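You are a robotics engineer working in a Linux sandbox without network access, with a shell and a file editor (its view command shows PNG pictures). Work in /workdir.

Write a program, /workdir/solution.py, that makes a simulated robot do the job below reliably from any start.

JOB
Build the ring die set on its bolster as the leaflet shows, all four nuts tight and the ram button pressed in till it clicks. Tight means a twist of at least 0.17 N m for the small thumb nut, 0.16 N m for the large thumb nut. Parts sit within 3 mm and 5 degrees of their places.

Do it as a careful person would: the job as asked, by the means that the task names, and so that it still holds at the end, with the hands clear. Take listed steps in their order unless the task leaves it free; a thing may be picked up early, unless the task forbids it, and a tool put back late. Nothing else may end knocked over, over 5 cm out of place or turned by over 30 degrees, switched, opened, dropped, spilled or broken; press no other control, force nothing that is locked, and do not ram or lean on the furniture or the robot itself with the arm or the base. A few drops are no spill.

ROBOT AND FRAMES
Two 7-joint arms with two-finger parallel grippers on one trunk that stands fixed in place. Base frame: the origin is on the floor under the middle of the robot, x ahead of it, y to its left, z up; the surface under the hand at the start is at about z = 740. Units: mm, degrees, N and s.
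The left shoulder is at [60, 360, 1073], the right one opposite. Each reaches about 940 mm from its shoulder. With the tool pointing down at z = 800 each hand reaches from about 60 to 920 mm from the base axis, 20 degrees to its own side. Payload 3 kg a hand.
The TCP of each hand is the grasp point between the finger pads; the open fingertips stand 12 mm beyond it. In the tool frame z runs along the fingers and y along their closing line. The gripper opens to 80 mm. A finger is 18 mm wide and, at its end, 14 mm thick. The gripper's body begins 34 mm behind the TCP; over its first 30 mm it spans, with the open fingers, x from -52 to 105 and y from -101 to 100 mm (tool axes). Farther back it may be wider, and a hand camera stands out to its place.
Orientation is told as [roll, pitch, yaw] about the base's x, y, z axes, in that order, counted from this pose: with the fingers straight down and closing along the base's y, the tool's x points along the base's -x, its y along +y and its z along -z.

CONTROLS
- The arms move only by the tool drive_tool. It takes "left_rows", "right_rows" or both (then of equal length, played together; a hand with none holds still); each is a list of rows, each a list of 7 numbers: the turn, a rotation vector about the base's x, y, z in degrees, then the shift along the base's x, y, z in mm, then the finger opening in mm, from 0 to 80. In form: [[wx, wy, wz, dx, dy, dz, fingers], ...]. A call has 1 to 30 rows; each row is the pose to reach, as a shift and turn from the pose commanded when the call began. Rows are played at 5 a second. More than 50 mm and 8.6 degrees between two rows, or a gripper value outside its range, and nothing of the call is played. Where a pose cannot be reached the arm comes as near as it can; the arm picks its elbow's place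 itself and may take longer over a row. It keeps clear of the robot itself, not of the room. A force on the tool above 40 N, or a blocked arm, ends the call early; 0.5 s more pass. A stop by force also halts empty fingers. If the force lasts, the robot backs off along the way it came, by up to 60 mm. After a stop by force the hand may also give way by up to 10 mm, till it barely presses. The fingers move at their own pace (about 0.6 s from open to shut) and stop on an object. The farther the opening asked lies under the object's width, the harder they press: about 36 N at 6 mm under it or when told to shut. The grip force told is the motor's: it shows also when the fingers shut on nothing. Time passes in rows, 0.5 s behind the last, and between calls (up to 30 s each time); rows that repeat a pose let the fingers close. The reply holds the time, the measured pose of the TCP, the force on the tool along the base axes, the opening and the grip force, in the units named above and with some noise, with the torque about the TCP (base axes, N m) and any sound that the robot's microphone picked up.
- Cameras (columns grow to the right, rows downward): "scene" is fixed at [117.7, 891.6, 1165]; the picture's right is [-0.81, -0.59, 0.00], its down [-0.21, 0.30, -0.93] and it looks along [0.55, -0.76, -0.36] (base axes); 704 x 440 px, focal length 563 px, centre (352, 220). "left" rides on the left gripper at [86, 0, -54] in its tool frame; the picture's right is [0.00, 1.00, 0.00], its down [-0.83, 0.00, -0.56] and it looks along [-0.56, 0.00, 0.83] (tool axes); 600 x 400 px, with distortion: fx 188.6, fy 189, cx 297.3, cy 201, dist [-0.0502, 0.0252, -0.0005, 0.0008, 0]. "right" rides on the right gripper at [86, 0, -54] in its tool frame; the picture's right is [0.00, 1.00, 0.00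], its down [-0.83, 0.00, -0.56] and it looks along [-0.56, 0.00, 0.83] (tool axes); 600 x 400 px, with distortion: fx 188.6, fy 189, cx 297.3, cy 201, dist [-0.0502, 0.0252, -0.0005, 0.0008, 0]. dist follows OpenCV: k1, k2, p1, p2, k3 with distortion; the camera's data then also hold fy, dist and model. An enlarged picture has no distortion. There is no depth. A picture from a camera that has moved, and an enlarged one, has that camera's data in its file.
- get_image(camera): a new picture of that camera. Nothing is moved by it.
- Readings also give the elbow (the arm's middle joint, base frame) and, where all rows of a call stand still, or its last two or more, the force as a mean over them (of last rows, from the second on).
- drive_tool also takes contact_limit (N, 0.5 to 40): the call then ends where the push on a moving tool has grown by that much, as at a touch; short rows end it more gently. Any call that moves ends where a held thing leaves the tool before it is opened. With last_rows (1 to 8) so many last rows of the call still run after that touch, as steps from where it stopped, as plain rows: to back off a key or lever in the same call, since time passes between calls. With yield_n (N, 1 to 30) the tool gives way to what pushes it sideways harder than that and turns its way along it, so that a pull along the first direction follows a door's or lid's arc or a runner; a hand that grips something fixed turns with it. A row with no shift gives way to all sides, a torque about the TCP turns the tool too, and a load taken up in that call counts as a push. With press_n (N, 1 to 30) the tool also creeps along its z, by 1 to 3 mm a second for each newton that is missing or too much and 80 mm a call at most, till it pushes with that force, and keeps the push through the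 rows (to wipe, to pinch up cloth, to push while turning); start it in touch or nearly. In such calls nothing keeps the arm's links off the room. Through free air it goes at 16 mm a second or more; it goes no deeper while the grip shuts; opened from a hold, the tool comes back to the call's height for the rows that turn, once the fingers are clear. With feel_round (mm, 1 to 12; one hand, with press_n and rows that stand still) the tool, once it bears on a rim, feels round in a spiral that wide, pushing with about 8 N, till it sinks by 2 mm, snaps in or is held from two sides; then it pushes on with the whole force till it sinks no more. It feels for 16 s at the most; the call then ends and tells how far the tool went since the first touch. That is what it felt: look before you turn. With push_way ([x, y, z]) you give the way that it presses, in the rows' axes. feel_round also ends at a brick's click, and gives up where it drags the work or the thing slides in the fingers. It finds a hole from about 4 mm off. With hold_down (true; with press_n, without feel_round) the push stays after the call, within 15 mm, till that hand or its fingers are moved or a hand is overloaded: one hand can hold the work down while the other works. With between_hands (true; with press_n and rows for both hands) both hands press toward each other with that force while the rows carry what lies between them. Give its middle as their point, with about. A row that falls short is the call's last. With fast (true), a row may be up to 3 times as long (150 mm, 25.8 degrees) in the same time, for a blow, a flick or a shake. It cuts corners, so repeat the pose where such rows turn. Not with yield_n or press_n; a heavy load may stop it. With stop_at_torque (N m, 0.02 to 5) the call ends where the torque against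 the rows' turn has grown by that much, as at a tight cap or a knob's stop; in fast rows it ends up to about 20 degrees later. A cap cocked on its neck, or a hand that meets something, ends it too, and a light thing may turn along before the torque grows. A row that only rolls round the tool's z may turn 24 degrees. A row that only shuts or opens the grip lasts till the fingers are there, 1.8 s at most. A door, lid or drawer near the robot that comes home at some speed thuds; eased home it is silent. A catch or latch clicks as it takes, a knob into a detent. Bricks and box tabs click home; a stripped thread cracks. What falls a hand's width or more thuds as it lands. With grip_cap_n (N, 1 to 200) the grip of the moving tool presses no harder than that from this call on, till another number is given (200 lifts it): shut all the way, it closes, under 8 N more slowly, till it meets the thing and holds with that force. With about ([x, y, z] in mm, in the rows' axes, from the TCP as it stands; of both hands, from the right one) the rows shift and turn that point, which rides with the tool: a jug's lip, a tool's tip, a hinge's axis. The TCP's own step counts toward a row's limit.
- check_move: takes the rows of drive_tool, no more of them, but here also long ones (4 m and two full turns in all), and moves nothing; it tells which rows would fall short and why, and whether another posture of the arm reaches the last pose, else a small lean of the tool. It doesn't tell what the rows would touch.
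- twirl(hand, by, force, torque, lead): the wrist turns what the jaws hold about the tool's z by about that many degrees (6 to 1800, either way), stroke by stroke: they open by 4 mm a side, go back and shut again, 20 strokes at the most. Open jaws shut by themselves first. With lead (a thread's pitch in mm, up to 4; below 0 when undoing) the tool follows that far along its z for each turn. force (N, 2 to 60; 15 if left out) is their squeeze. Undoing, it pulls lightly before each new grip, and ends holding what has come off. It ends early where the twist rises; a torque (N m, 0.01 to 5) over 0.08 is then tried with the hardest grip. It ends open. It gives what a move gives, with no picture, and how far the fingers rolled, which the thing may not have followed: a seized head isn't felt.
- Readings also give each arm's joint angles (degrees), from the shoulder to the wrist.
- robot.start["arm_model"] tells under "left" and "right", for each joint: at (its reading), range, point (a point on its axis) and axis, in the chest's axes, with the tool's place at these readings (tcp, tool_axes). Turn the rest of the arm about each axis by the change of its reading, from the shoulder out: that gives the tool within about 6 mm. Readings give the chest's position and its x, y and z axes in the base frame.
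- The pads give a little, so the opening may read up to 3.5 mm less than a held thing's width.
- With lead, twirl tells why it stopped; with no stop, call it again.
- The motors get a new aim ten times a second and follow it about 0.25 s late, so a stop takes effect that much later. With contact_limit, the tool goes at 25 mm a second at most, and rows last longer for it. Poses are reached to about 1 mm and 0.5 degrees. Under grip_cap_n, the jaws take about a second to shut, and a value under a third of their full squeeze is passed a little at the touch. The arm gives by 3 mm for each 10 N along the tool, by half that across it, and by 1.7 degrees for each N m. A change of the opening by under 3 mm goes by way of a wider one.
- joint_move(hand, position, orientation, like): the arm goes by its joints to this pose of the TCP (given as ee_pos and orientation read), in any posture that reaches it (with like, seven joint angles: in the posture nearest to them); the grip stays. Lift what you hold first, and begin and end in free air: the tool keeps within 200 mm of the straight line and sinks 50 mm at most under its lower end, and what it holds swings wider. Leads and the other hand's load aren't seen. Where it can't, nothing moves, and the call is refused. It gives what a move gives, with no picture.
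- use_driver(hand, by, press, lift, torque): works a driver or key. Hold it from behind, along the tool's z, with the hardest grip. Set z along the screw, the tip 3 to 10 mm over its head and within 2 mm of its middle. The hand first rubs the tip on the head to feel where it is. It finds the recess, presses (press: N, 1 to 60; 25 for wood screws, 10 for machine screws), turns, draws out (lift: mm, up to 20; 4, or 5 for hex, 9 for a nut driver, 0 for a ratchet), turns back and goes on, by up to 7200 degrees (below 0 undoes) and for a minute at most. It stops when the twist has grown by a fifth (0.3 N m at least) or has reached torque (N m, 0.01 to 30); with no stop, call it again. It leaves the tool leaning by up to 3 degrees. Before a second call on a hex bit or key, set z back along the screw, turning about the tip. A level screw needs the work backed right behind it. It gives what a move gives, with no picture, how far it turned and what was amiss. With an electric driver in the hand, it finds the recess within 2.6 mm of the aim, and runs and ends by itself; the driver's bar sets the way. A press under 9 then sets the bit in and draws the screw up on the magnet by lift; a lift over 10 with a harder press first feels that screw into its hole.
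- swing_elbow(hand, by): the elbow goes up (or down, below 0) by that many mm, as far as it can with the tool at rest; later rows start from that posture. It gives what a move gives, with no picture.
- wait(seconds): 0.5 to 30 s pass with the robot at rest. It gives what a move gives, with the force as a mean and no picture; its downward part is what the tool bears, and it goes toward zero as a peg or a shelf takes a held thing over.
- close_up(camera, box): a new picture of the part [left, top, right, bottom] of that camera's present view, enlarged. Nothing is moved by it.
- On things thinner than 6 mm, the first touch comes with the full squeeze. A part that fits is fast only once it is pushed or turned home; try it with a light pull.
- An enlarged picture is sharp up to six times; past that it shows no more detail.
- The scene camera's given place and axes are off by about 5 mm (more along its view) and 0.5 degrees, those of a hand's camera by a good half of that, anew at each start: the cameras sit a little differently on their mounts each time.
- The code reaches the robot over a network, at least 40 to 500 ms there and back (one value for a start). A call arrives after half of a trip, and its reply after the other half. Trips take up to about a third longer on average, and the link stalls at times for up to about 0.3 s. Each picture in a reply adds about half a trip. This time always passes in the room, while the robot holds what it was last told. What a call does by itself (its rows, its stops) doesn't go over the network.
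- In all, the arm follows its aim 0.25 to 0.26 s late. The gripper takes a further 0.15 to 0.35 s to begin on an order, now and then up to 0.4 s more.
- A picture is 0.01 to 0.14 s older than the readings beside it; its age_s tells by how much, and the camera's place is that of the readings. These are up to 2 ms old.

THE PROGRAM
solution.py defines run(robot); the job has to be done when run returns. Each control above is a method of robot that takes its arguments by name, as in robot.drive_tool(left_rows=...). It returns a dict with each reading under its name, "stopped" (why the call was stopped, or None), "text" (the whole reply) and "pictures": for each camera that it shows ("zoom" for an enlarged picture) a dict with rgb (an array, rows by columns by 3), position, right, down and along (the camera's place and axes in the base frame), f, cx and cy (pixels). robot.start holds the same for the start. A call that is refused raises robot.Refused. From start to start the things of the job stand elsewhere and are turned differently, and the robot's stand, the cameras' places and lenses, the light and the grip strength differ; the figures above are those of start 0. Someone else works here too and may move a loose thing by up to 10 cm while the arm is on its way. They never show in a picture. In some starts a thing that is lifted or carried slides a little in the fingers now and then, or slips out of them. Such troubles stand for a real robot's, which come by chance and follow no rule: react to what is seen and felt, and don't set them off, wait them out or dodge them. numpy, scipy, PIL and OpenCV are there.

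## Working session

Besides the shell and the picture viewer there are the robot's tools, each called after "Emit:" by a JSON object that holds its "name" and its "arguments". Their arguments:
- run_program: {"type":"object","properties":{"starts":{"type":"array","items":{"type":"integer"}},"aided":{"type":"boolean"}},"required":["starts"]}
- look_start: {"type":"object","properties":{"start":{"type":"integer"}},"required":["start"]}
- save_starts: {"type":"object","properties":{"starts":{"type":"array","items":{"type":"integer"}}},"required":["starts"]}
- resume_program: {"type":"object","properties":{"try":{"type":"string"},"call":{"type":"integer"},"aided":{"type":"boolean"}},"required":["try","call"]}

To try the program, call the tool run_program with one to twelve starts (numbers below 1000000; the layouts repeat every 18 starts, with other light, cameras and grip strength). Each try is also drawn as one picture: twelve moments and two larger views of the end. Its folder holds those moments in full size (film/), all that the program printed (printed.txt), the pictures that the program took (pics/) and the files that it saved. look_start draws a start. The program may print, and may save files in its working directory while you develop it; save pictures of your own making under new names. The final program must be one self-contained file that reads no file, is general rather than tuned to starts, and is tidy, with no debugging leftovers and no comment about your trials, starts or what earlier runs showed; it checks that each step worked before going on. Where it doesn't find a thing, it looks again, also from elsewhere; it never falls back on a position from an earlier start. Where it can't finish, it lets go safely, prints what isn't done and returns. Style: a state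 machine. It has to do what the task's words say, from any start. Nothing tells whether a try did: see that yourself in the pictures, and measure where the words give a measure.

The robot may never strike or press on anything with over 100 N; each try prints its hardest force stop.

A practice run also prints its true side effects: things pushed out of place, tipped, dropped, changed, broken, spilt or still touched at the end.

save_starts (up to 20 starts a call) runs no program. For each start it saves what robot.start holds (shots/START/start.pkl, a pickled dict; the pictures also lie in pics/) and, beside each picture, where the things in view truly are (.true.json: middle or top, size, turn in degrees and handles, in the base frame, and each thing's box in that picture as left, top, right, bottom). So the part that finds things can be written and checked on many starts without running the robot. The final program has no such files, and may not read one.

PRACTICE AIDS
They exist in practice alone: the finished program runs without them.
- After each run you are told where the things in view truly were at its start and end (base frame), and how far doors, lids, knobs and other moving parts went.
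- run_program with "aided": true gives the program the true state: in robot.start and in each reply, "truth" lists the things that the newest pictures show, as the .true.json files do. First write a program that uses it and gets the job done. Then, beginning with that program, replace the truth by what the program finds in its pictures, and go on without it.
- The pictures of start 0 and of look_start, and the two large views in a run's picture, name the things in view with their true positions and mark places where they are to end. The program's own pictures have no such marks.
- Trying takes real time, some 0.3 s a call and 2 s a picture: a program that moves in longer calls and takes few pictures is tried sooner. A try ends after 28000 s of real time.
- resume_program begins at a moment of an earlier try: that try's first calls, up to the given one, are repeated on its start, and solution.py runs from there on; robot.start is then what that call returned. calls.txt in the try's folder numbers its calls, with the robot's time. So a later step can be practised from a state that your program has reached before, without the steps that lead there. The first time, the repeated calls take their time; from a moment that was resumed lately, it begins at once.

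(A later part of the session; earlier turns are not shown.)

```bash
cd /workdir/dev; cat h_job.py
```

```text
# ---------------------------------------------------------------- the job

class State(Enum):
    SURVEY = auto()     # find the bolster, the leaflet and the parts
    CHOOSE = auto()     # take up the leaflet's next step
    SEARCH = auto()     # look for parts that are not where they were
    LOCATE = auto()     # go above the part and look at it
    SLIDE = auto()      # draw a part out of a place where it cannot be gripped
    GRASP = auto()      # grip and lift it
    SET_DOWN = auto()   # stand it on a free spot, to grip it anew
    CARRY = auto()      # bring it above its seat and see how it sits in the fingers
    INSERT = auto()     # lower it into its seat
    TIGHTEN = auto()    # run a nut down and measure its twist
    RELEASE = auto()    # let go and rise
    CHECK = auto()      # look whether it is in its seat
    RETAKE = auto()     # grip it again where it hangs on its pin
    PRESS = auto()      # press the button in
    GIVE_UP = auto()    # let go safely
    FINISH = auto()     # take the hands away
    DONE = auto()


SURVEY_BOX = (150, 30, 450, 230)
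NEAR, WIDE = 65.0, 200.0    # radii of the searches round a place
MOST_TRIES = 60             # of searching, approaching, carrying and checking, for one part
MOST_SURVEYS = 3            # of the whole bench, for one part
DETOUR = 15.0               # cost of putting a part down on the way
TIGHT = 0.21                # N m, a margin over what either nut needs


class Job:
    def __init__(self, robot):
        self.robot = robot
        self.left, self.right = self.arms = Arm(robot, "left"), Arm(robot, "right")
        self.bolster = self.free_area = None
        self.fixtures, self.loose, self.built = [], [], []
        self.todo = [(kind, at) for kind in LEAFLET_ORDER for at in kind.seats]
        self.arm = self.right
        self.part = self.pick = self.hold = self.hold_seen = None
        self.direct = self.fastened = False
        self.searches, self.missed = [], []
        self.tries = self.surveys = 0

    def run(self):
        state = State.SURVEY
        while state is not State.DONE:
            try:
                self.count_try(state)
                state = getattr(self, state.name.lower() + "_state")()
            except Slipped:
                state = self.after_slip()
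            except FellShort as shortfall:
                self.missed += shortfall.args
                self.tries += 3
            except (Trouble, self.robot.Refused) as trouble:
                print("Cannot go on:", trouble)
                log("TROUBLE", state, trouble)  #D
                state = State.GIVE_UP

    def count_try(self, state):
        self.tries += state in (State.SEARCH, State.LOCATE, State.CARRY, State.CHECK)
        if self.tries > MOST_TRIES and state not in (State.GIVE_UP, State.FINISH):
            raise Trouble(f"too many tries at the {self.kind.name}")

    def after_slip(self):
        print(f"The {self.kind.name} slipped out of the fingers.")
        log("SLIP", self.kind.name, self.arm.pose.p, self.arm.pose.level)  #D
        self.hold = None
        self.search_round(self.arm.pose.p)
        return State.CHECK if np.linalg.norm((self.arm.pose.p - self.seat.p)[:2]) < 50 else State.CHOOSE

    # ---- what is where

    @property
    def kind(self):
        return self.todo[0][0]

    @property
    def seat(self):
        kind, at = self.todo[0]
        return self.bolster @ Pose((*at, kind.level), turn(UP * kind.yaw))

    def things(self, but=None):
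        return [thing for thing in self.fixtures + self.built + self.loose if thing is not but]

    def lacking(self):
        return Counter([HOLDER] + [kind for kind, _ in self.todo]) - Counter(thing.kind for thing in self.loose)

    def has_heard(self, *sounds):
        """Whether one of the sounds has come since the part was lowered into its seat."""
        return any(sound in arm.heard for sound in sounds for arm in self.arms)

    def search_round(self, place):
        self.searches = [(np.r_[place[:2], BENCH + 10], radius) for radius in (NEAR, WIDE)]

    def lose_sight_of(self, part):
        self.loose.remove(part)
        self.search_round(part.middle)
        return State.CHOOSE

    # ---- moving and looking

    def move(self, arm, goal, opening=None):
        """Takes a tool to the goal, with the other arm out of the way."""
        for other in self.arms:
            if other is not arm and np.linalg.norm(other.aim.p - other.home.p) > 20:
                self.travel(other, other.home)
        for _ in range(2):
            if arm.wound_up:
                self.travel(arm, arm.home)
                arm.unwind()
            self.travel(arm, goal, opening)
            if not arm.wound_up or self.hold is not None:
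                break

    def travel(self, arm, goal, opening=None):
        """Goes by a clear way; if something stops the hand, once more by a higher one."""
        held = self.hold is not None and arm is self.arm
        load = self.hold(self.kind.shape.skin) if held else np.zeros((0, 3))
        for lowest in (62, 200):
            poses = plan_route(arm, goal, max(arm.gap, opening or 0), self.things(), load, lowest)
            if poses and not arm.drive(poses + [goal], opening):
                log("at", arm.side, arm.pose.p, arm.joints)  #D
                if not arm.is_at(goal, 7):
                    log("SHORT", arm.pose.p - goal.p, turn_between(arm.pose, goal), arm.joints)  #D
                    raise FellShort(goal)
                return
            log("TRAVEL", poses and arm.reply["text"][:400])  #D
        raise Trouble(f"no clear way for the {arm.side} hand")

    def survey_views(self):
        """Pictures of the whole bench, each time from a different direction."""
        yaw = (0, 30, -30)[self.surveys % 3]
        self.surveys += 1
        views = []
        for arm in self.arms:
            for x, lean, order in ((440, 0, 1), (590, 0, -1), (760, 6, 1)):
                for y in (500, 300, 100)[::order]:
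                    tool = tool_pose((x, y * arm.sign, BENCH + SURVEY_LEVEL), yaw, -lean * Y)
                    if arm.reaches(tool):
                        self.move(arm, tool, WIDE_OPEN)
                        views.append(arm.picture(SURVEY_BOX))
        return views

    def bolster_views(self, arm):
        middle = self.bolster((0, 0, 50))
        views = []
        for distance, yaw, lean in ((330, 0, 0), (250, 65, 0), (300, 35, 20), (300, -35, 20), (250, -65, 0)):
            tools = (arm.facing(middle, distance, arm.bearing(middle) + yaw, lean + more) for more in (0, 10, 20))
            if tool := next(filter(arm.reaches, tools), None):
                self.move(arm, tool)
                views.append(arm.look(self.bolster(BOLSTER.surface(30))))
        return views

    def view_of(self, points, distance, earlier):
        """A picture of the points from a direction unlike those of the earlier views, or None."""
        middle, things, choices = points.mean(0), self.things(), []
        for arm, far, lean, yaw in itertools.product(self.arms, (0, 70), (0, 15, 30, 45), range(0, 360, 20)):
            tool = arm.facing(middle, distance + far, yaw, lean)
            if arm.reaches(tool):
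                eye = tool(arm.mount.p)
                alike = sum(max(0, 45 - angle_between(eye - middle, view.camera.p - middle)) for view in earlier)
                hidden = sum(thing.hides(eye, middle[None])[0] for thing in things if thing.tall)
                cost = 0.15 * lean + far / 15 + 4 * (arm is not self.arm) + 0.4 * alike + 20 * hidden
                choices += within_reach(arm, [tool], WIDE_OPEN, cost=cost, rise=0)
        if not (choice := self.best(choices)):
            return None
        self.arm = choice.arm
        self.move(self.arm, choice.tool, WIDE_OPEN)
        return self.arm.look(points)

    def look_at(self, part):
        around = circle_points(*part.middle[:2], part.shape.radius + 25, part.middle[2], 10)[0]
        return self.arm.look(np.vstack([around, part.pose(part.shape.skin) + 10 * UP]))

    def seen_in_hand(self, expected):
        """The held part's pose in the tool's frame as the camera sees it, or None."""
        points = (self.arm.pose @ expected)(self.kind.shape.skin)
        view = self.arm.look(np.vstack([points + 6 * UP, points - 22 * UP]))
        keep("in hand", self, view)  #D
        return find_in_hand(view, self.kind.shape, expected, self.things(but=self.part))

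    # ---- planning

    def choices(self, reaches, but=None, tries=25):
        """The reaches that are clear and that the robot can take, best first.  Those like a failed one come last."""
        def failures(tool):
            return sum(np.linalg.norm((tool.p - other.p)[:2]) < 15 and turn_between(tool, other) < 20
                       for other in self.missed)

        clear = ranked((replace(reach, cost=reach.cost + 20 * failures(reach.tool)) for reach in reaches),
                       self.things(but))
        return (reach for reach in itertools.islice(clear, tries) if reach.arm.confirms(reach.tool))

    def best(self, reaches, but=None, tries=25):
        return next(self.choices(reaches, but, tries), None)

    def release_pose(self, hold):
        """Where the part is let go: in its seat, or as low as the palm can come down over the pin."""
        lowest = self.kind.entry + 3.5 - PALM - hold.inverse().p[2] if self.kind.shape.cylinders else 0
        return self.seat.shifted(UP * max(0.0, lowest - self.kind.level))

    def best_setting(self, arm, hold):
        """The reach that brings the part, held as given, to where it is let go, or None."""
        shape, place = self.kind.shape, self.release_pose(hold)
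        tools = spun(place @ hold.inverse(), place.p, 180 if shape.boxes else 5)
        return self.best(within_reach(arm, tools, held_width(shape, hold) + 6, hold, rise=self.rise_over(place)))

    def rise_over(self, place):
        return self.kind.entry + 10 - place.level

    def placers(self):
        """The arms that can bring the part to its seat, with what each costs more than the best."""
        seated = Thing(self.kind.shape, self.seat, self.kind)
        hold = upright_grasp(seated).inverse() @ seated.pose
        costs = {arm: setting.cost + 2 * (arm is not self.arm)
                 for arm in self.arms if (setting := self.best_setting(arm, hold))}
        if not costs:
            raise Trouble(f"the seat of the {self.kind.name} cannot be reached")
        return {arm: cost - min(costs.values()) for arm, cost in costs.items()}

    def plan_pick(self):
        """Chooses a grasp that serves for the seat or, failing that, one to stand the part elsewhere."""
        part = self.part
        self.pick = self.best(grasps(self.placers(), part, upright_grasp(part)), part) if part.pose.tilt < 1 else None
        self.direct = self.pick is not None
        if not self.direct or self.pick.cost > DETOUR:
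            other = self.best(moving_grasps(self.arms, part), part)
            if other and (not self.direct or other.cost + DETOUR < self.pick.cost):
                self.pick, self.direct = other, False

    def free_spot(self):
        """The reach that puts the held part down where there is room to take it up again."""
        arm, shape, things, placers = self.arm, self.kind.shape, self.things(), self.placers()
        _, tool, rest = righting(self.kind, self.hold)
        spots = np.array(list(itertools.product(*(np.arange(*span, 20) for span in self.free_area.T), [BENCH + 5])))
        free = np.min([thing.distance(spots) for thing in things], 0) - shape.radius
        stretch = np.linalg.norm((spots - arm.shoulder)[:, :2], axis=1)
        costs = (np.linalg.norm(spots - arm.aim.p, axis=1) / 40 + (np.abs(stretch - 500) / 60) ** 2
                 - np.minimum(free, 100) / 4)
        for spot in [spots[n] * (1, 1, 0) for n in np.argsort(costs) if free[n] > 5]:
            standing_there = Thing(shape, standing(*spot[:2]), self.kind)
            if not rest and not any(grasps(placers, standing_there, upright_grasp(standing_there))):
                continue
            tools = spun(tool.shifted(spot), spot, 15)
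            choice = self.best(within_reach(arm, tools, held_width(shape, self.hold) + 10, self.hold), tries=6)
            if choice:
                return choice
        raise Trouble(f"no free spot for the {self.kind.name}")

    # ---- states: finding

    def survey_state(self):
        views = self.survey_views()
        self.bolster, support = find_bolster(views)
        if support < 0.3:
            if self.surveys == MOST_SURVEYS:
                raise Trouble("the bolster is not to be seen")
            return State.SURVEY
        self.fixtures = [Thing(BOLSTER, self.bolster)]
        close = self.bolster_views(self.right)
        self.move(self.left, tool_pose(self.bolster((-150, 0, SURVEY_LEVEL)), 0, -30 * Y))
        ahead = self.left.picture((75, 0, 525, 300))
        close += self.bolster_views(self.left)
        self.arm = self.left
        self.bolster = calibrate(close, BOLSTER, self.bolster)
        self.fixtures = [Thing(BOLSTER, self.bolster)]
        leaflet, support = find_leaflet(views + [ahead], self.bolster)
        if support > SEEN:
            self.fixtures += [Thing(LEAFLET, leaflet), Thing(LEAFLET_FOOT, leaflet @ LEAFLET_STAND.inverse())]
        self.loose = find_parts(Grid(views, *WORK_AREA, 1.6), self.lacking(), self.fixtures)
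        log("bolster", self.bolster.p, "leaflet", leaflet.p, support, "found", len(self.loose), min(t.score for t in self.loose))  #D
        places = np.array([thing.pose.p[:2] for thing in self.fixtures[:1] + self.loose])
        self.free_area = np.array([places.min(0), places.max(0)])
        return State.CHOOSE

    def choose_state(self):
        if not self.todo:
            return State.FINISH
        candidates = [thing for thing in self.loose if thing.kind is self.kind]
        if not candidates or (self.searches and self.lacking()):
            return State.SEARCH
        self.searches = []
        self.part = min(candidates, key=lambda thing: np.linalg.norm(thing.pose.p - self.seat.p))
        log("==", self.kind.name, self.part.pose.p[:2], "tilt", self.part.pose.tilt, "t", self.arm.reply["time"])  #D
        return State.LOCATE

    def search_state(self):
        """What a wide search turns up only counts once a near one has borne it out."""
        if self.searches:
            place, radius = self.searches.pop(0)
            rim, views = circle_points(*place[:2], radius, place[2], 20)[0], []
            if radius == NEAR:
                tops = [thing.top for thing in self.things() if thing.shape.boxes and thing.distance(rim).min() < 90]
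                rim = np.vstack([rim, rim + UP * min(130, max(tops, default=0) + 20)])
            for _ in range(2 if radius == NEAR else 3):
                views += filter(None, [self.view_of(rim, 90 + 1.2 * radius, views)])
            if not views:
                return State.CHOOSE
< truncated lines 302-336 >
... pick.cost, "yaw", arm.yaw(pick.tool), "lean", 180 - pick.tool.tilt, "score", seen.score, seen.pose.p - part.pose.p, "room", room(arm, pick.tool, pick.opening, others))  #D
        if seen.score < SEEN:
            return self.lose_sight_of(part)
        if part.views and not part.kind.reversible:
            part.views = [*part.views, view]
            other_way = rate(part.views, seen.reversed(), others)
            if other_way.score > rate(part.views, seen, others).score + 0.03:
                log("REVERSED", other_way.score)  #D
                part.pose = other_way.pose
                return State.LOCATE
        pick.tool = seen.pose @ part.pose.inverse() @ pick.tool
        part.pose = seen.pose
        return State.GRASP

    def slide_state(self):
        part, others = self.part, self.things(but=self.part)
        for press in self.choices((reach for arm in self.arms for reach in presses(arm, part)), part, tries=40):
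            if path := slide_path(press, part, self.arms, others):
                break
        else:
            raise Trouble(f"the {self.kind.name} cannot be gripped where it is")
        arm = self.arm = press.arm
        log("slide path", arm.side, 180 - press.tool.tilt, press.cost, len(path), path[-1])  #D
        self.move(arm, press.tool.shifted(HOVER * UP), WIDE_OPEN / 2)
        if rate([self.look_at(part)], part, others).score < SEEN:
            return self.lose_sight_of(part)
        arm.set_fingers(SHUT)
        arm.go(press.tool.shifted(12 * UP), step=15)
        arm.go(press.tool.shifted(-4 * UP), step=4, contact_limit=4)
        arm.drive([arm.aim] * 5 + arm.route(*map(arm.aim.shifted, path), step=8), press_n=8, push_way=[0, 0, -1])
        arm.lose_track()
        log("slid", arm.pose.p - press.tool.p, arm.force, arm.reply["stopped"])  #D
        arm.rise(HOVER, step=10)
        part.pose = part.pose.shifted(path[-1])
        return self.lose_sight_of(part)

    def grip(self):
        """Comes down on the part as planned and shuts the fingers.  Tells whether they hold it."""
        arm, pick = self.arm, self.pick
        arm.go(pick.tool.shifted(32 * UP), opening=pick.opening, step=25)
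        stopped = arm.go(pick.tool, step=5, contact_limit=6)
        if stopped: log("GRIP STOP", arm.reply["text"][:300])  #D
        if not stopped and arm.is_at(pick.tool, 4):
            arm.set_fingers(SHUT)
            log("gripped", arm.gap, held_width(self.kind.shape, pick.hold), "F", arm.force, "miss", arm.pose.p - pick.tool.p)  #D
            if abs(arm.gap - held_width(self.kind.shape, pick.hold) + 0.8) < 3:
                # The fingers centre the part on their closing line, so only the other misses stay.
                miss = pick.tool.inverse() @ arm.pose
                self.hold = Pose(miss.p * (1, 0, 1), turn(turn_vector(miss.R) * Y)).inverse() @ pick.hold
                self.hold_seen = self.seen_in_hand(self.hold) or self.hold
                return True
            arm.set_fingers(pick.opening)
        self.missed.append(pick.tool)
        arm.rise(HOVER)
        return False

    def grasp_state(self):
        if not self.grip():
            return self.lose_sight_of(self.part)
        self.loose.remove(self.part)
        self.arm.rise(25, step=8)
        if self.arm.reply["stopped"]: log("LIFT STOP", self.arm.reply["stopped"])  #D
        return State.CARRY if self.direct else State.SET_DOWN

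    def follow_slide(self):
        """Sees whether the part has slid in the fingers since it was last seen there.  Tells whether it has."""
        if self.arm.gap < held_width(self.kind.shape, self.hold) / 2:
            raise Slipped
        if not (seen := self.seen_in_hand(self.hold_seen)):
            return False
        slide, middle = seen @ self.hold_seen.inverse(), self.hold(self.kind.shape.middle)
        swing = turn_vector(slide.R)[1]
        log("slide", slide(middle) - middle, turn_vector(slide.R))  #D
        if np.linalg.norm(slide(middle) - middle) < 0.8 and abs(swing) < 2:
            return False
        log("SLID", slide(middle) - middle, swing)  #D
        self.hold = self.hold.turned(swing * Y, middle).shifted((slide(middle) - middle) * (1, 0, 1))
        self.hold_seen = seen
        return True

    def put_down(self):
        """Stands the held part on a free spot.  Returns its pose as it is let go."""
        arm, spot = self.arm, self.free_spot()
        log("spot", spot.tool.p, "yaw", arm.yaw(spot.tool), "lean", 180 - spot.tool.tilt, "tilt", (spot.tool @ self.hold).tilt, "cost", spot.cost)  #D
        self.move(arm, spot.tool.shifted(30 * UP))
        arm.go(spot.tool.shifted(-2 * UP), step=4, contact_limit=4)
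        log("put down", arm.reply["stopped"] and "touch", arm.pose.p - spot.tool.p, arm.force)  #D
        pose, self.hold = arm.pose @ self.hold, None
        arm.drive([arm.aim] * 6, spot.opening)
        arm.rise(HOVER, step=10)
        return pose

    def set_down_state(self):
        self.follow_slide()
        pose = self.put_down()
        if pose.tilt < 1 and not self.part.views:
            self.loose.append(Thing(self.kind.shape, standing(*pose.p[:2], yaw=heading(pose.R[:, 0])), self.kind))
        else:
            self.search_round(pose(self.kind.shape.middle))
        return State.CHOOSE

    # ---- states: building

    def carry_state(self):
        arm = self.arm
        for _ in range(3):
            self.pick = self.best_setting(arm, self.hold)
            if not self.pick:
                return State.SET_DOWN
            self.move(arm, self.pick.tool.shifted(UP * self.rise_over(self.pick.tool @ self.hold)))
            log("carried", arm.gap, "yaw", arm.yaw(self.pick.tool), "room", room(arm, self.pick.tool, self.pick.opening, self.things()))  #D
            if not self.follow_slide():
                return State.INSERT
        return State.SET_DOWN

    def insert_state(self):
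        arm, kind, tool = self.arm, self.kind, self.pick.tool
        level = (tool @ self.hold).level
        goal = tool.shifted(-3 * UP * (level < kind.level + 0.5))
        self.left.heard = self.right.heard = ""
        low_enough = kind.entry - 3 if kind.pitch or kind is BUTTON else level + 1.8
        for _ in range(4):
            stopped = arm.drive(arm.route(goal, step=4), contact_limit=8)
            log("lowered", stopped and stopped[:20], "off", (arm.pose @ self.hold).p - (tool @ self.hold).p, "level", (arm.pose @ self.hold).level, "F", arm.force)  #D
            if (arm.pose @ self.hold).level < low_enough:
                return State.TIGHTEN if kind.pitch else State.RELEASE
            arm.press(9, feel_round=3)
            log("felt", arm.reply["stopped"], "off", (arm.pose @ self.hold).p - (tool @ self.hold).p, "F", arm.force)  #D
            if np.linalg.norm((arm.pose.p - tool.p)[:2]) > 3.5:
                break
            goal = goal.shifted((arm.pose.p - goal.p) * (1, 1, 0))
        log("STUCK")  #D
        arm.rise(self.rise_over(arm.pose @ self.hold), step=5)
        return State.CARRY if self.follow_slide() else State.SET_DOWN

    def free_arc(self, on_nut):
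        """The range of yaw, round the present one, that the hand can sweep on the nut."""
        arm, now = self.arm, self.arm.yaw(self.arm.aim)

        def clear(yaw):
            tools = [on_nut(yaw, level) for level in (self.kind.level, self.kind.entry - 3)]
            return abs(arm.wrist_turn(tools[0])) < 130 and all(
                min(room(arm, tool, self.pick.opening, self.things())) > 0.5 for tool in tools)

        low, high = (now + way * len(list(itertools.takewhile(clear, now + way * np.arange(1, 136))))
                     for way in (-1, 1))
        low = max(low, min(now - 67, high - 135))
        return low, min(high, low + 135)

    def tighten_state(self):
        """Runs the nut down in light strokes; as soon as it is due or resists, tries it with the hardest grip."""
        arm, kind = self.arm, self.kind
        level, width = (arm.pose @ self.hold).level, held_width(kind.shape, self.hold)
        grip, loose = width - 2.5, width + 5.5
        self.hold = None

        def on_nut(yaw, at_level):
            return grasp_pose(Thing(kind.shape, standing(*self.seat.p[:2], max(at_level, kind.level)), kind), yaw)

        low, high = self.free_arc(on_nut)
        log("arc", low, high, "from", level)  #D
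        if high - low < 15:
            raise Trouble(f"no room to turn the {kind.name}")
        strokes = max(1, round(130 / (high - low)))
        while not self.fastened and level > kind.level - 4:
            here, back, forth = (on_nut(yaw, level) for yaw in (arm.yaw(arm.aim), high, low))
            stopped = arm.drive([arm.aim, here] + ([back, back, forth, forth] * strokes)[:-1],
                                [loose, loose] + ([loose, grip, grip, loose] * strokes)[:-1], stop_at_torque=0.3)
            level -= strokes * (high - low) / 360 * kind.pitch
            log("strokes", level, "twist", arm.twist, "F", arm.force, arm.gap, stopped and stopped[:90], "t", arm.reply["time"])  #D
            if stopped or arm.twist > 0.09 or level < kind.level - 0.5:
                yaws = np.arange(high - 1, max(low + 0.9, high - 40), -2)
                twist = self.firm_twist([on_nut(yaw, level) for yaw in yaws], loose)
                self.fastened = twist > TIGHT
                if self.fastened:
                    print(f"The {kind.name} stands a twist of {twist:.2f} N m.")
                elif twist > TIGHT / 2:
                    grip = SHUT
        return State.RELEASE

    def firm_twist(self, tools, loose):
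        """Turns the nut step by step through the tool poses till it is tight.  Returns the most that it stood."""
        arm, twists, most = self.arm, [0.0, 0.0], 0.0
        arm.drive([arm.aim, tools[0], tools[0], tools[0]], [loose, loose, loose, SHUT])
        for tool in tools[1:]:
            arm.drive([tool] * 2)
            twists.append(arm.twist)
            most = max(most, np.mean(twists[-3:]))
            if most > TIGHT:
                break
        log("TIGHT" if most > TIGHT else "not tight", np.array(twists[2:]), arm.force, "grip", arm.reply[arm.side + "_finger_force"])  #D
        return most

    def release_state(self):
        arm = self.arm
        self.hold = None
        arm.set_fingers(self.pick.opening)
        arm.rise(max(35, self.kind.entry + 20 - arm.aim.level))
        if arm.reply["stopped"]: log("RISE STOP", arm.reply["stopped"])  #D
        arm.drive([arm.aim] * 2, self.pick.opening + 24)
        return State.CHECK

    def check_state(self):
        kind, seat = self.kind, self.seat
        skin = seat(kind.shape.skin)
        points = np.vstack([skin - 6 * UP, skin + UP * (kind.entry + 4 - kind.level)])
        views = [self.arm.look(points)]
        seen = find_on_pin(views, kind, seat, self.things())
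        while (seen.score < SURE or seen.pose.level > kind.level + 2.2) and len(views) < 3 and (
                view := self.view_of(points, 190, views)):
            log("CHECK AGAIN", seen.score, seen.pose.p - seat.p)  #D
            views.append(view)
            seen = find_on_pin(views, kind, seat, self.things())
            if kind is BUTTON and seen.score > SURE:
                break
        for view in views: keep("placed", self, view)  #D
        log("placed", seen.score, seen.pose.p - seat.p, self.arm.heard)  #D
        if seen.score < (SEEN if self.has_heard("click", "snap") else SURE):
            self.fastened = False
            cocked = find_cocked(views, kind, seat, self.things())
            log("cocked", cocked.score, cocked.pose.tilt, cocked.pose.p - seat.p)  #D
            if cocked.score > PLAIN and cocked.pose.tilt > 4:
                self.loose.append(cocked)
            elif not self.searches:
                self.search_round(seat.p)
            return State.CHOOSE
        self.part, self.searches = seen, []
        if kind is BUTTON and not self.has_heard("click", "snap"):
            return State.PRESS
        if seen.pose.level > kind.level + 2.2 or (kind.pitch and not self.fastened):
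            return State.RETAKE
        if self.has_heard("crack"):
            raise Trouble(f"the {kind.name} has cracked")
        self.built.append(Thing(kind.shape, seat, kind))
        del self.todo[0]
        self.fastened, self.missed, self.tries, self.surveys = False, [], 0, 0
        return State.CHOOSE

    def retake_state(self):
        log("RETAKE", self.part.pose.level)  #D
        self.pick = self.best(grasps(self.placers(), self.part, upright_grasp(self.part)))
        if not self.pick or self.pick.tool.level + PALM < self.kind.entry + 2:
            raise Trouble(f"the {self.kind.name} hangs above its seat")
        self.arm, self.fastened = self.pick.arm, False
        self.pick.opening -= 4
        self.move(self.arm, self.pick.tool.shifted(HOVER * UP), self.pick.opening)
        if not self.grip():
            return State.CHECK
        self.pick.tool = self.pick.tool.shifted(self.release_pose(self.hold).p - self.part.pose.p)
        return State.INSERT

    def press_state(self):
        top = self.part.pose(UP * (BUTTON.shape.height + FINGERTIP))
        choice = self.best(reach for arm in self.arms for reach in within_reach(
            arm, spun(tool_pose(top), top, 15), SHUT, cost=3 * (arm is not self.arm)))
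        if not choice:
            raise Trouble("no room to press the button")
        arm = self.arm = choice.arm
        self.move(arm, choice.tool.shifted(25 * UP))
        arm.set_fingers(SHUT)
        arm.go(choice.tool.shifted(-4 * UP), step=4, contact_limit=4)
        log("touch", arm.pose.p - top, arm.force, arm.reply["stopped"])  #D
        for force in (12, 20, 30):
            if not self.has_heard("click", "snap"):
                arm.press(force, rows=10)
                log("press", force, arm.pose.p - top, arm.force, arm.reply["stopped"], arm.heard)  #D
        arm.rise(40, step=10)
        arm.set_fingers(WIDE_OPEN)
        self.tries += MOST_TRIES // 3 * (not self.has_heard("click", "snap"))
        return State.CHECK

    # ---- states: ending

    def give_up_state(self):
        with suppress(Trouble, Slipped, FellShort, self.robot.Refused):
            if self.hold is not None:
                self.put_down()
        self.hold = None
        with suppress(Slipped, self.robot.Refused):
            self.arm.set_fingers(max(self.arm.gap + 8, self.arm.opening))
        return State.FINISH

    def finish_state(self):
        for arm in (self.arm, *self.arms):
            with suppress(Trouble, Slipped, FellShort, self.robot.Refused):
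                self.travel(arm, arm.home)
        names = ", ".join(kind.name for kind, _ in self.todo)
        print(f"Not done: {names}." if self.todo else "The ring die set is built.")
        log("END", names, self.arm.reply["time"])  #D
        return State.DONE


def run(robot):
    job = Job(robot)  #D
    try: job.run()  #D
    finally: dump(job)  #D
    return  #D
    Job(robot).run()
```

```bash
cd /workdir/dev; sed -n 295,345p h_job.py; cat x_drop.py z_dev.py
```

```text
            if radius == NEAR:
                tops = [thing.top for thing in self.things() if thing.shape.boxes and thing.distance(rim).min() < 90]
                rim = np.vstack([rim, rim + UP * min(130, max(tops, default=0) + 20)])
            for _ in range(2 if radius == NEAR else 3):
                views += filter(None, [self.view_of(rim, 90 + 1.2 * radius, views)])
            if not views:
                return State.CHOOSE
            grid = Grid(views, place[:2] - radius - 30, place[:2] + radius + 30, 0.8 if radius == NEAR else 1.4)
            for view in views: keep("search", self, view)  #D
        elif self.surveys < MOST_SURVEYS:
            place, radius = self.bolster.p, np.inf
            grid = Grid(self.survey_views(), *WORK_AREA, 1.6)
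        else:
            raise Trouble(f"the {self.kind.name} is not to be seen")
        for thing in [thing for thing in self.loose if np.linalg.norm(thing.middle - place) < radius]:
            if has_gone(grid.views, thing, self.things(but=thing)):
                log("GONE", thing.kind.name, thing.pose.p)  #D
                self.loose.remove(thing)
        wanted = self.lacking()
        if radius == NEAR:
            found = find_parts(grid, wanted, self.things(), True, True, SURE if self.missed else SEEN)
            self.loose += [replace(thing, views=grid.views) for thing in found]
        else:
            found = find_parts(grid, wanted + wanted + wanted, self.things(), True, False, HINTED)
            self.searches[:0] = [(thing.middle, NEAR) for thing in found]
        log("SEARCH", place[:2], radius, len(grid.views), [k.name for k in wanted], *[x for t in found for x in (t.kind.name, t.middle, t.pose.tilt, t.score)])  #D
        return State.CHOOSE

    # ---- states: taking

    def locate_state(self):
        self.plan_pick()
        if not self.pick:
            return State.SLIDE
        part, pick = self.part, self.pick
        arm = self.arm = pick.arm
        self.move(arm, pick.tool.shifted(HOVER * UP), pick.opening + 30)
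        view = self.look_at(part)
        keep("hover", self, view)  #D
        others = self.things(but=part)
        seen = rate([view], part, others)
        log("hover", arm.side, "direct", self.direct, "cost", pick.cost, "yaw", arm.yaw(pick.tool), "lean", 180 - pick.tool.tilt, "score", seen.score, seen.pose.p - part.pose.p, "room", room(arm, pick.tool, pick.opening, others))  #D
        if seen.score < SEEN:
            return self.lose_sight_of(part)
        if part.views and not part.kind.reversible:
            part.views = [*part.views, view]
            other_way = rate(part.views, seen.reversed(), others)
            if other_way.score > rate(part.views, seen, others).score + 0.03:
                log("REVERSED", other_way.score)  #D
                part.pose = other_way.pose
                return State.LOCATE

# practice only: lets go of parts near the seat to try the recovery
RNG = np.random.default_rng(); FIRST = int(RNG.integers(0, 15)); DROPPED = set(); TRUTH = [[]]
_travel, _noted, _picture, _search = Job.travel, noted, Arm.picture, Job.search_state
def travel(self, arm, goal, opening=None):
    n = 19 - len(self.todo)
    if self.hold is not None and arm is self.arm and self.direct and n >= FIRST and n not in DROPPED and np.linalg.norm(((goal @ self.hold).p - self.seat.p)[:2]) < 2:
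        DROPPED.add(n)
        goals = plan_route(arm, goal, arm.gap, self.things(), self.hold(self.kind.shape.skin), 62)
        if goals:
            poses = arm.route(*goals, step=18); want = 0 if RNG.random() < .25 else RNG.uniform(0, 110)
            d = [np.linalg.norm(((q @ self.hold).p - self.seat.p)[:2]) for q in poses]
            i = next(i for i, x in enumerate(d) if x <= want + 1)
            if want == 0: arm.drive(poses + [goal]); arm.drive([goal] * 3, arm.gap + 6)
            else:
                i = max(0, i - 3)
                if i > 20: arm.drive(poses[:i - 8]); poses = poses[i - 8:]; i = 8
                rest = poses[i:i + 5]
                arm.drive(poses[:i] + rest, [SHUT] * i + [arm.gap + 6] * len(rest))
            log("DROP", self.kind.name, "want", want, "rel", self.bolster.inverse()((arm.pose @ self.hold).p))
            arm.set_fingers(SHUT)
            raise Slipped
    return _travel(self, arm, goal, opening)
def picture(self, box):
    reply = self.robot.close_up(camera=self.side, box=[int(round(v)) for v in box])
    t = reply.get("truth"); TRUTH[0] = t if isinstance(t, list) else (t or {}).get("things", [])
    job = JOB[0]
    if job.todo and 19 - len(job.todo) in DROPPED and job.hold is None:
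        for t in TRUTH[0]:
            if t["name"] == job.kind.name and tuple(t["centre"]) not in TOLD:
                TOLD.add(tuple(t["centre"])); log("TRUE", t["name"], np.array(t["centre"]), "rel", job.bolster.inverse()(t["centre"]), "tilt", t.get("tilt"), "yaw", t.get("yaw"), t.get("foot_top_z"))
    return View(reply["pictures"]["zoom"], self)
TOLD, JOB = set(), [None]
def tighten_state(self):
    self.fastened = True; self.hold = None
    return State.RELEASE
Job.travel, Arm.picture, Job.tighten_state = travel, picture, tighten_state
for k in (SMALL_NUT, LARGE_NUT): k.true_level = k.level
_check = Job.check_state
def check_state(self):
    if self.kind.pitch and self.fastened:
        self.built.append(Thing(self.kind.shape, self.seat.shifted(7 * UP), self.kind)); del self.todo[0]
        self.fastened, self.missed, self.tries, self.surveys = False, [], 0, 0
        return State.CHOOSE
    return _check(self)
Job.check_state = check_state
MOST_SURVEYS = 1
def run(robot):
    job = JOB[0] = Job(robot); log("FIRST", FIRST)
    try: job.run()
    finally: dump(job)


import pickle
KEPT = []
def log(*a):
    def f(x):
        if isinstance(x, (float, np.floating)): return f"{x:.2f}".rstrip('0').rstrip('.')
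        if isinstance(x, (np.ndarray, tuple)): return "[" + " ".join(f"{v:.1f}" if abs(v) >= 1 else f"{v:.2f}" for v in np.ravel(x)) + "]"
        return str(x).replace("\n", " | ")
    LINES.append(" ".join(map(f, a)))
    open("log.txt", "a").write(LINES[-1] + "\n")
LINES = []
def keep(tag, job, v):
    P = lambda p: p and (p.p, p.R)
    KEPT.append(dict(tag=tag, line=len(LINES), kind=job.todo and job.kind.name, loose=[(t.kind.name, P(t.pose)) for t in job.loose], fixtures=[P(t.pose) for t in job.fixtures], jpg=cv2.imencode(".png", v.rgb)[1], f=v.focal, centre=v.centre, camera=P(v.camera), tool=P(v.tool),
        hold=P(job.hold), seat=job.todo and P(job.seat), part=job.part and P(job.part.pose), gap=v.arm.gap, side=v.arm.side, built=[(t.kind.name, P(t.pose)) for t in job.built], bolster=P(job.bolster)))
    return v
def dump(job):
    pickle.dump(KEPT, open("kept.pkl", "wb"))
KEYS = set()
def noted(arm, reply):
    new = {k for k in reply if k not in KEYS and not k.startswith("stopped")}
    if new and KEYS and "time" in KEYS and not all(k.startswith(("left", "right")) for k in new): log("KEYS", {k: str(reply[k])[:200] for k in new if k != "pictures"})
    KEYS.update(new)
    for line in reply.get("text", "").split("\n"):
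        if line.startswith("heard"): log("SOUND", line)
```

```bash
cd /workdir/dev; cat a_head.py d_arm.py e_parts.py
```

```text
"""Builds the ring die set on its bolster, in the order of the leaflet.

Lengths are in mm, angles in degrees, places in the robot's base frame.  Heights
called "level" count from the bench top.
"""
import heapq
import itertools
from collections import Counter, deque
from contextlib import suppress
from dataclasses import dataclass, replace
from enum import Enum, auto
from functools import cached_property

import cv2
import numpy as np
from scipy import fft, ndimage
from scipy.spatial.transform import Rotation

BENCH = 740.0
WORK_AREA = (260, -680), (1060, 780)
X, Y, UP = np.eye(3)


def turn(vector):
    """Rotation matrix of a rotation vector in degrees."""
    return Rotation.from_rotvec(np.asarray(vector, float), degrees=True).as_matrix()


def turn_vector(matrix):
    return Rotation.from_matrix(matrix).as_rotvec(degrees=True)


def unit(vector):
    return vector / max(np.linalg.norm(vector), 1e-9)


def heading(vector):
    return np.degrees(np.arctan2(vector[1], vector[0]))


def angle_between(a, b):
    return np.degrees(np.arccos(np.clip(unit(a) @ unit(b), -1, 1)))


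class Pose:
    """A rigid placement: axes R (as columns) and origin p."""

    def __init__(self, p=(0, 0, 0), R=np.eye(3)):
        self.p, self.R = np.array(p, float), np.array(R, float)

    def __call__(self, points):
        return np.asarray(points, float) @ self.R.T + self.p

    def __matmul__(self, other):
        return Pose(self(other.p), self.R @ other.R)

    def inverse(self):
        return Pose(-self.R.T @ self.p, self.R.T)

    def shifted(self, shift):
        return Pose(self.p + shift, self.R)

    def turned(self, vector, about):
        R = turn(vector)
        return Pose(about + R @ (self.p - about), R @ self.R)

    @property
    def axis(self):
        return self.R[:, 2]

    @property
    def tilt(self):
        return angle_between(self.axis, UP)

    @property
    def level(self):
        return self.p[2] - BENCH


def turn_between(pose, other):
    return np.linalg.norm(turn_vector(pose.R @ other.R.T))


def standing(x, y, level=0.0, yaw=0.0):
    return Pose((x, y, BENCH + level), turn(UP * yaw))




# ---------------------------------------------------------------- the arms

FINGERS_DOWN = np.diag([-1.0, 1.0, -1.0])
WIDE_OPEN = 80.0
SHUT = 0.0
SURVEY_LEVEL = 326.0


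class Trouble(Exception):
    """The job cannot go on."""


class Slipped(Exception):
    """What a hand held has left its fingers."""


class FellShort(Exception):
    """A hand did not get to the pose given as the argument."""


def tool_pose(place, yaw=0.0, lean=(0, 0, 0)):
    """Pose of a tool that is turned by yaw and then leant by a rotation vector."""
    return Pose(place, turn(lean) @ turn(UP * yaw) @ FINGERS_DOWN)


def leant_tool(yaw, lean):
    """A tool at the origin that leans about its closing line; forward, which lifts the camera, is positive."""
    return tool_pose((0, 0, 0), yaw, turn(UP * yaw) @ Y * -lean)


def lean_of(tool):
    return unit(np.cross(-UP, tool.axis)) * angle_between(-UP, tool.axis)


def camera_pose(picture):
    axes = np.c_[picture["right"], picture["down"], picture["along"]]
    return Pose(picture["position"], Rotation.from_matrix(axes).as_matrix())


def row_poses(start, goal):
    """The poses that lead from start to goal in steps that each fit into one row."""
    swing, shift = turn_vector(goal.R @ start.R.T), goal.p - start.p
    rolls = np.linalg.norm(np.cross(swing, start.axis)) < 0.01 and np.linalg.norm(shift) < 0.01
    count = int(max(np.linalg.norm(shift) / 49, np.linalg.norm(swing) / (23 if rolls else 8.4))) + 1
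    return [start.turned(swing * n / count, start.p).shifted(shift * n / count) for n in range(1, count + 1)]


class Arm:
    """One arm with its gripper and camera.  Pose is where the tool reads to be, aim where it was sent."""

    def __init__(self, robot, side):
        self.robot, self.side = robot, side
        self.sign = 1 if side == "left" else -1
        self.shoulder = np.add(robot.start["chest position"], robot.start["arm_model"][side]["point"][0])
        self.home = tool_pose((660, 540 * self.sign, BENCH + SURVEY_LEVEL))
        self.heard = ""
        self.note(robot.start)
        self.easy_posture = self.joints
        self.aim, self.doubt, self.opening = self.pose, 1.0, WIDE_OPEN
        self.lens = robot.start["pictures"][side]
        self.mount = self.pose.inverse() @ camera_pose(self.lens)
        self.camera_bias, self.mount_error = np.zeros(3), Pose()

    def note(self, reply):
        read = {key[len(self.side) + 1:]: value for key, value in reply.items() if key.startswith(self.side)}
        axes = Rotation.from_euler("xyz", read["orientation"], degrees=True).as_matrix()
        self.pose = Pose(read["ee_pos"], axes @ FINGERS_DOWN)
        self.force = np.array(read.get("mean force", read["ft_force"]))
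        self.twist = read["moment"][2]
        self.gap = read["finger_gap"]
        self.joints = np.array(read["joint angles"])
        self.heard += str(reply.get("heard", ""))
        self.reply = reply  #D
        noted(self, reply)  #D

    # ---- reach

    def bearing(self, place):
        return heading(place - self.shoulder)

    def wrist_turn(self, tool):
        """How far the last joint stands from the middle of its range."""
        yaw = heading((turn(-lean_of(tool)) @ tool.R @ FINGERS_DOWN)[:, 0])
        return (yaw - self.bearing(tool.p) + 45 * self.sign + 180) % 360 - 180

    def yaw(self, tool):
        return self.wrist_turn(tool) + self.bearing(tool.p) - 45 * self.sign

    def wrist(self, tool):
        flange = tool.p - 207 * tool.axis
        outward = flange - self.shoulder
        return flange - 88 * unit(outward - (outward @ tool.axis) * tool.axis)

    def stretch(self, tool):
        return np.linalg.norm(self.wrist(tool) - self.shoulder)

    def reaches(self, tool):
        return self.sign * tool.p[1] > -270 and 250 < self.stretch(tool) < 718 and abs(self.wrist_turn(tool)) < 142

    def confirms(self, tool):
        """Whether the robot agrees that a leaning or far pose can be reached from above."""
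        if tool.tilt > 172 and self.stretch(tool) < 700:
            return True
        poses = self.line(self.aim, tool.shifted(45 * UP))[-29:] + [tool]
        text = self.robot.check_move(**{self.side + "_rows": [self.row(pose, self.opening) for pose in poses]})["text"]
        if "every row" not in text: log("unconfirmed", self.side, tool.p, "yaw", self.yaw(tool), "lean", lean_of(tool), len(poses), self.joints, text[:250])  #D
        return "every row is in reach" in text or "the other arm" in text

    @property
    def wound_up(self):
        """Whether the shoulder's joints have turned against each other so far that they cut the reach."""
        return np.abs(self.joints[[0, 2]]).max() > 90

    def is_at(self, tool, within):
        return np.linalg.norm(self.pose.p - tool.p) < within and turn_between(self.pose, tool) < within

    # ---- moving

    def line(self, start, goal, step=45.0):
        """Poses that lead straight from start to goal, easing in and out."""
        first, last = (np.r_[t.p, self.yaw(t), lean_of(t)] for t in (start, goal))
        change = last - first
        rows = max(np.linalg.norm(change[:3]) / step, (abs(change[3]) + np.linalg.norm(change[4:])) / 8, 1)
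        paces = np.ones(int(np.ceil(rows)) + (rows > 2))
        paces[[0, -1]] = 0.5
        between = first + np.outer(np.cumsum(paces) / paces.sum(), change)
        return [tool_pose(q[:3], q[3], q[4:]) for q in between]

    def route(self, *goals, step=45.0):
        return [pose for start, goal in zip((self.aim, *goals), goals) for pose in self.line(start, goal, step)]

    def row(self, pose, opening):
        return [float(v) for v in (*turn_vector(pose.R @ self.aim.R.T), *(pose.p - self.aim.p), opening)]

    def drive(self, poses, openings=None, **options):
        """Plays poses and finger openings as rows.  Returns why it was stopped, or None."""
        openings = np.broadcast_to(self.opening if openings is None else openings, len(poses))
        todo = list(zip(poses, np.minimum(openings, WIDE_OPEN)))
        while todo:
            rows, last = [], self.aim
            while todo and len(rows) < 30 and np.linalg.norm(rows[-1][:3] if rows else 0) < 150:
                pose, self.opening = todo[0]
                steps = row_poses(last, pose)
                if len(steps) == 1:
                    del todo[0]
                last = steps[0]
                rows.append(self.row(last, self.opening))
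            reply = self.robot.drive_tool(**{self.side + "_rows": rows}, **options)
            self.note(reply)
            if reply["stopped"]:
                self.lose_track()
                if "left the tool" in reply["stopped"]:
                    raise Slipped
                return reply["stopped"]
            self.aim = last
            self.keep_track()
        return None

    def lose_track(self):
        self.aim, self.doubt = self.pose, 2.0

    def keep_track(self):
        """The readings scatter about the commanded pose; in free air they refine what is known of it."""
        miss = self.pose.p - self.aim.p
        if np.linalg.norm(self.force[:2]) > 4 or not -9 < self.force[2] < 4:
            return
        if np.linalg.norm(miss) > 5:
            self.lose_track()
            return
        share = self.doubt / (self.doubt + 1)
        self.aim = self.aim.turned(share * turn_vector(self.pose.R @ self.aim.R.T), self.aim.p).shifted(share * miss)
        self.doubt = self.doubt * (1 - share) + 0.005

    def go(self, *goals, opening=None, step=45.0, **options):
        return self.drive(self.route(*goals, step=step) + [goals[-1]], opening, **options)

    def unwind(self):
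        """Goes back to an easy posture, with the tool at home."""
        with suppress(self.robot.Refused):
            self.note(self.robot.joint_move(hand=self.side, position=self.home.p.tolist(), orientation=[0, 0, 0],
                                            like=self.easy_posture.tolist()))
            self.lose_track()
        log("UNWOUND", self.side, self.joints, self.pose.p, self.reply["text"][:150])  #D

    def rise(self, height, step=20.0):
        return self.go(self.aim.shifted(height * UP), step=step)

    def set_fingers(self, opening):
        self.drive([self.aim] * 3, opening)

    def press(self, force, rows=3, **options):
        """Pushes along the fingers, where the tool stands."""
        self.drive([self.aim] * rows, press_n=force, **options)
        self.lose_track()

    # ---- looking

    def picture(self, box):
        reply = self.robot.close_up(camera=self.side, box=[int(round(v)) for v in box])
        return View(reply["pictures"]["zoom"], self)

    def look(self, points):
        """An enlarged picture that takes in the points."""
        local = (self.pose @ self.mount).inverse()(points)
        ray = local[:, :2] / np.maximum(local[:, 2:], 20)
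        ray *= 1 + self.lens["dist"][0] * np.minimum((ray ** 2).sum(1, keepdims=True), 1) / 2
        pixels = ray * self.lens["f"] + (self.lens["cx"], self.lens["cy"])
        whole = np.array(self.lens["rgb"].shape[1::-1])
        half = whole * np.clip(np.max((np.ptp(pixels, axis=0) + 12) / whole), 1 / 6, 1) / 2
        middle = np.clip((pixels.min(0) + pixels.max(0)) / 2, half, whole - half)
        return self.picture([*(middle - half), *(middle + half)])

    def facing(self, target, distance, yaw, lean):
        """Tool pose whose camera sees the target from that distance."""
        tool = leant_tool(yaw, lean)
        return tool.shifted(target - (tool @ self.mount)(distance * unit(np.array([0, -0.15, 1]))))


# ---------------------------------------------------------------- the die set

def turned_part(*steps, bore=0.0):
    """A round part of (radius, top) steps from the foot up."""
    feet = [0.0] + [top for _, top in steps]
    return Shape([(0, 0, r, foot, top) for (r, top), foot in zip(steps, feet)],
                 rims=[(0, 0, bore, z) for z in (0, feet[-1]) if bore])


def plate(length, width, height, *holes):
    """A flat part with (place, radius) holes along its length."""
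    return Shape(boxes=[(0, 0, length / 2, width / 2, 0, height)],
                 rims=[(x, 0, r, height) for x, r in holes])


CENTRE = [(0, 0)]
STUDS = [(46, 0), (-46, 0)]
POSTS = [(0, 58), (0, -58)]
BOLSTER_PLATE = (0, 0, 68, 85, 0, 20)
BOLSTER = Shape(
    [(*at, *size) for at in POSTS for size in ((8, 20, 121), (3.85, 121, 141.5))]
    + [(*at, *size) for at in STUDS for size in ((8.8, 20, 38), (2.8, 38, 61))],
    [BOLSTER_PLATE, (0, 96, 12, 11, 0, 8), (0, -96, 12, 11, 0, 8)], [(0, 0, 11.6, 20)])
LEAFLET = Shape(boxes=[(150, 0, 150, 210, -1, 0)])
LEAFLET_STAND = Pose((0, 0, 5.5), turn(-60.5 * Y))
LEAFLET_FOOT = Shape(boxes=[(90, 0, 90, 210, 0, 6)])


@dataclass(eq=False)
class Kind:
    """A kind of part, with the way it is held and where it goes."""
    name: str
    shape: Shape
    colour: str
    seats: list = ()            # places on the bolster
    level: float = 0.0          # of its foot when it sits there
    entry: float = 0.0          # level of the top of what it goes onto
    grip_floor: float = 0.0     # height over its foot down to which the fingers reach
    grip_shift: float = 0.0     # of the grasp point toward the camera's side
    yaw: float = 0.0
    pitch: float = 0.0          # of its thread

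    @cached_property
    def reversible(self):
        return len(self.shape.cylinders) < 2

    @cached_property
    def rests(self):
        """The poses in which it can rest on the bench, the upright one first."""
        return [self.shape.grounded(turn(Y * tilt)) for tilt in np.unique(self.shape.settles)
                if tilt < 180 or not self.reversible]

    @cached_property
    def leanings(self):
        """Poses in which it may lean on something."""
        tilts = (6, 12, 19) if self.shape.boxes else (18, 40, 70) if self.reversible else (18, 40, 70, 115, 140, 162)
        return [self.shape.grounded(turn(Y * tilt)) for tilt in tilts]


ROD = Kind("core rod", turned_part((11.2, 7.6), (5, 79)), "steel", CENTRE, 13, 20, 48)
PAD = Kind("pressure pad", turned_part((16.9, 10), bore=6.9), "green", CENTRE, 20, 93, 2.5)
LOWER_PUNCH = Kind("lower punch", turned_part((15, 8), (7.9, 50), bore=5.7), "steel", CENTRE, 30, 93, 34)
STRAP = Kind("clamp strap", plate(120, 34, 8, (-46, 4.2), (0, 9), (46, 4.2)), "black", CENTRE, 38, 93, 2, -36)
SMALL_NUT = Kind("small thumb nut", turned_part((7.4, 5.5), (12, 15.2), bore=3.4), "white", STUDS, 46, 61, 6,
                 pitch=1.0)
SPRING = Kind("die spring", turned_part((14, 42), bore=9.7), "red", POSTS, 20, 141.5, 30)
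BUSH = Kind("guide bush", turned_part((14.8, 5), (11.3, 16.6), bore=8.7), "brass", POSTS, 62, 141.5, 7.5)
DIE_PLATE = Kind("die plate", plate(152, 54, 12, (-58, 12.2), (0, 17.7), (58, 12.2)), "steel",
                 CENTRE, 67, 141.5, 2.5, 6, 90)
RING_DIE = Kind("ring die", turned_part((16.8, 12), (20.9, 23.7), bore=9.7), "black", CENTRE, 67, 93, 14.5)
COLLAR = Kind("stop collar", turned_part((15, 35), bore=9.7), "black", POSTS, 78.7, 141.5, 22)
TOP_PLATE = Kind("top plate", plate(152, 44, 10, (-58, 8.7), (0, 8.7), (58, 8.7)), "blue",
                 CENTRE, 113.6, 141.5, 2.5, 0, 90)
LARGE_NUT = Kind("large thumb nut", turned_part((9.8, 5.5), (15.4, 15.2), bore=4.5), "brass", POSTS, 123.6, 141.5, 6,
                 pitch=1.25)
UPPER_PUNCH = Kind("upper punch", turned_part((8, 37), (14, 49), bore=6.4), "steel", CENTRE, 86.6, 124, 39)
BUTTON = Kind("ram button", turned_part((6, 8.4), (12.6, 20.2)), "black", CENTRE, 127.2, 136, 11)
HOLDER = Kind("holder", plate(120, 48, 28.4, (-34, 8.7), (34, 8.7)), "steel")
SOCKETS = [Pose((x, 0, 20)) for x in (-34, 34)]
LEAFLET_ORDER = [ROD, PAD, LOWER_PUNCH, STRAP, SMALL_NUT, SPRING, BUSH, DIE_PLATE, RING_DIE, COLLAR,
                 TOP_PLATE, LARGE_NUT, UPPER_PUNCH, BUTTON]
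```

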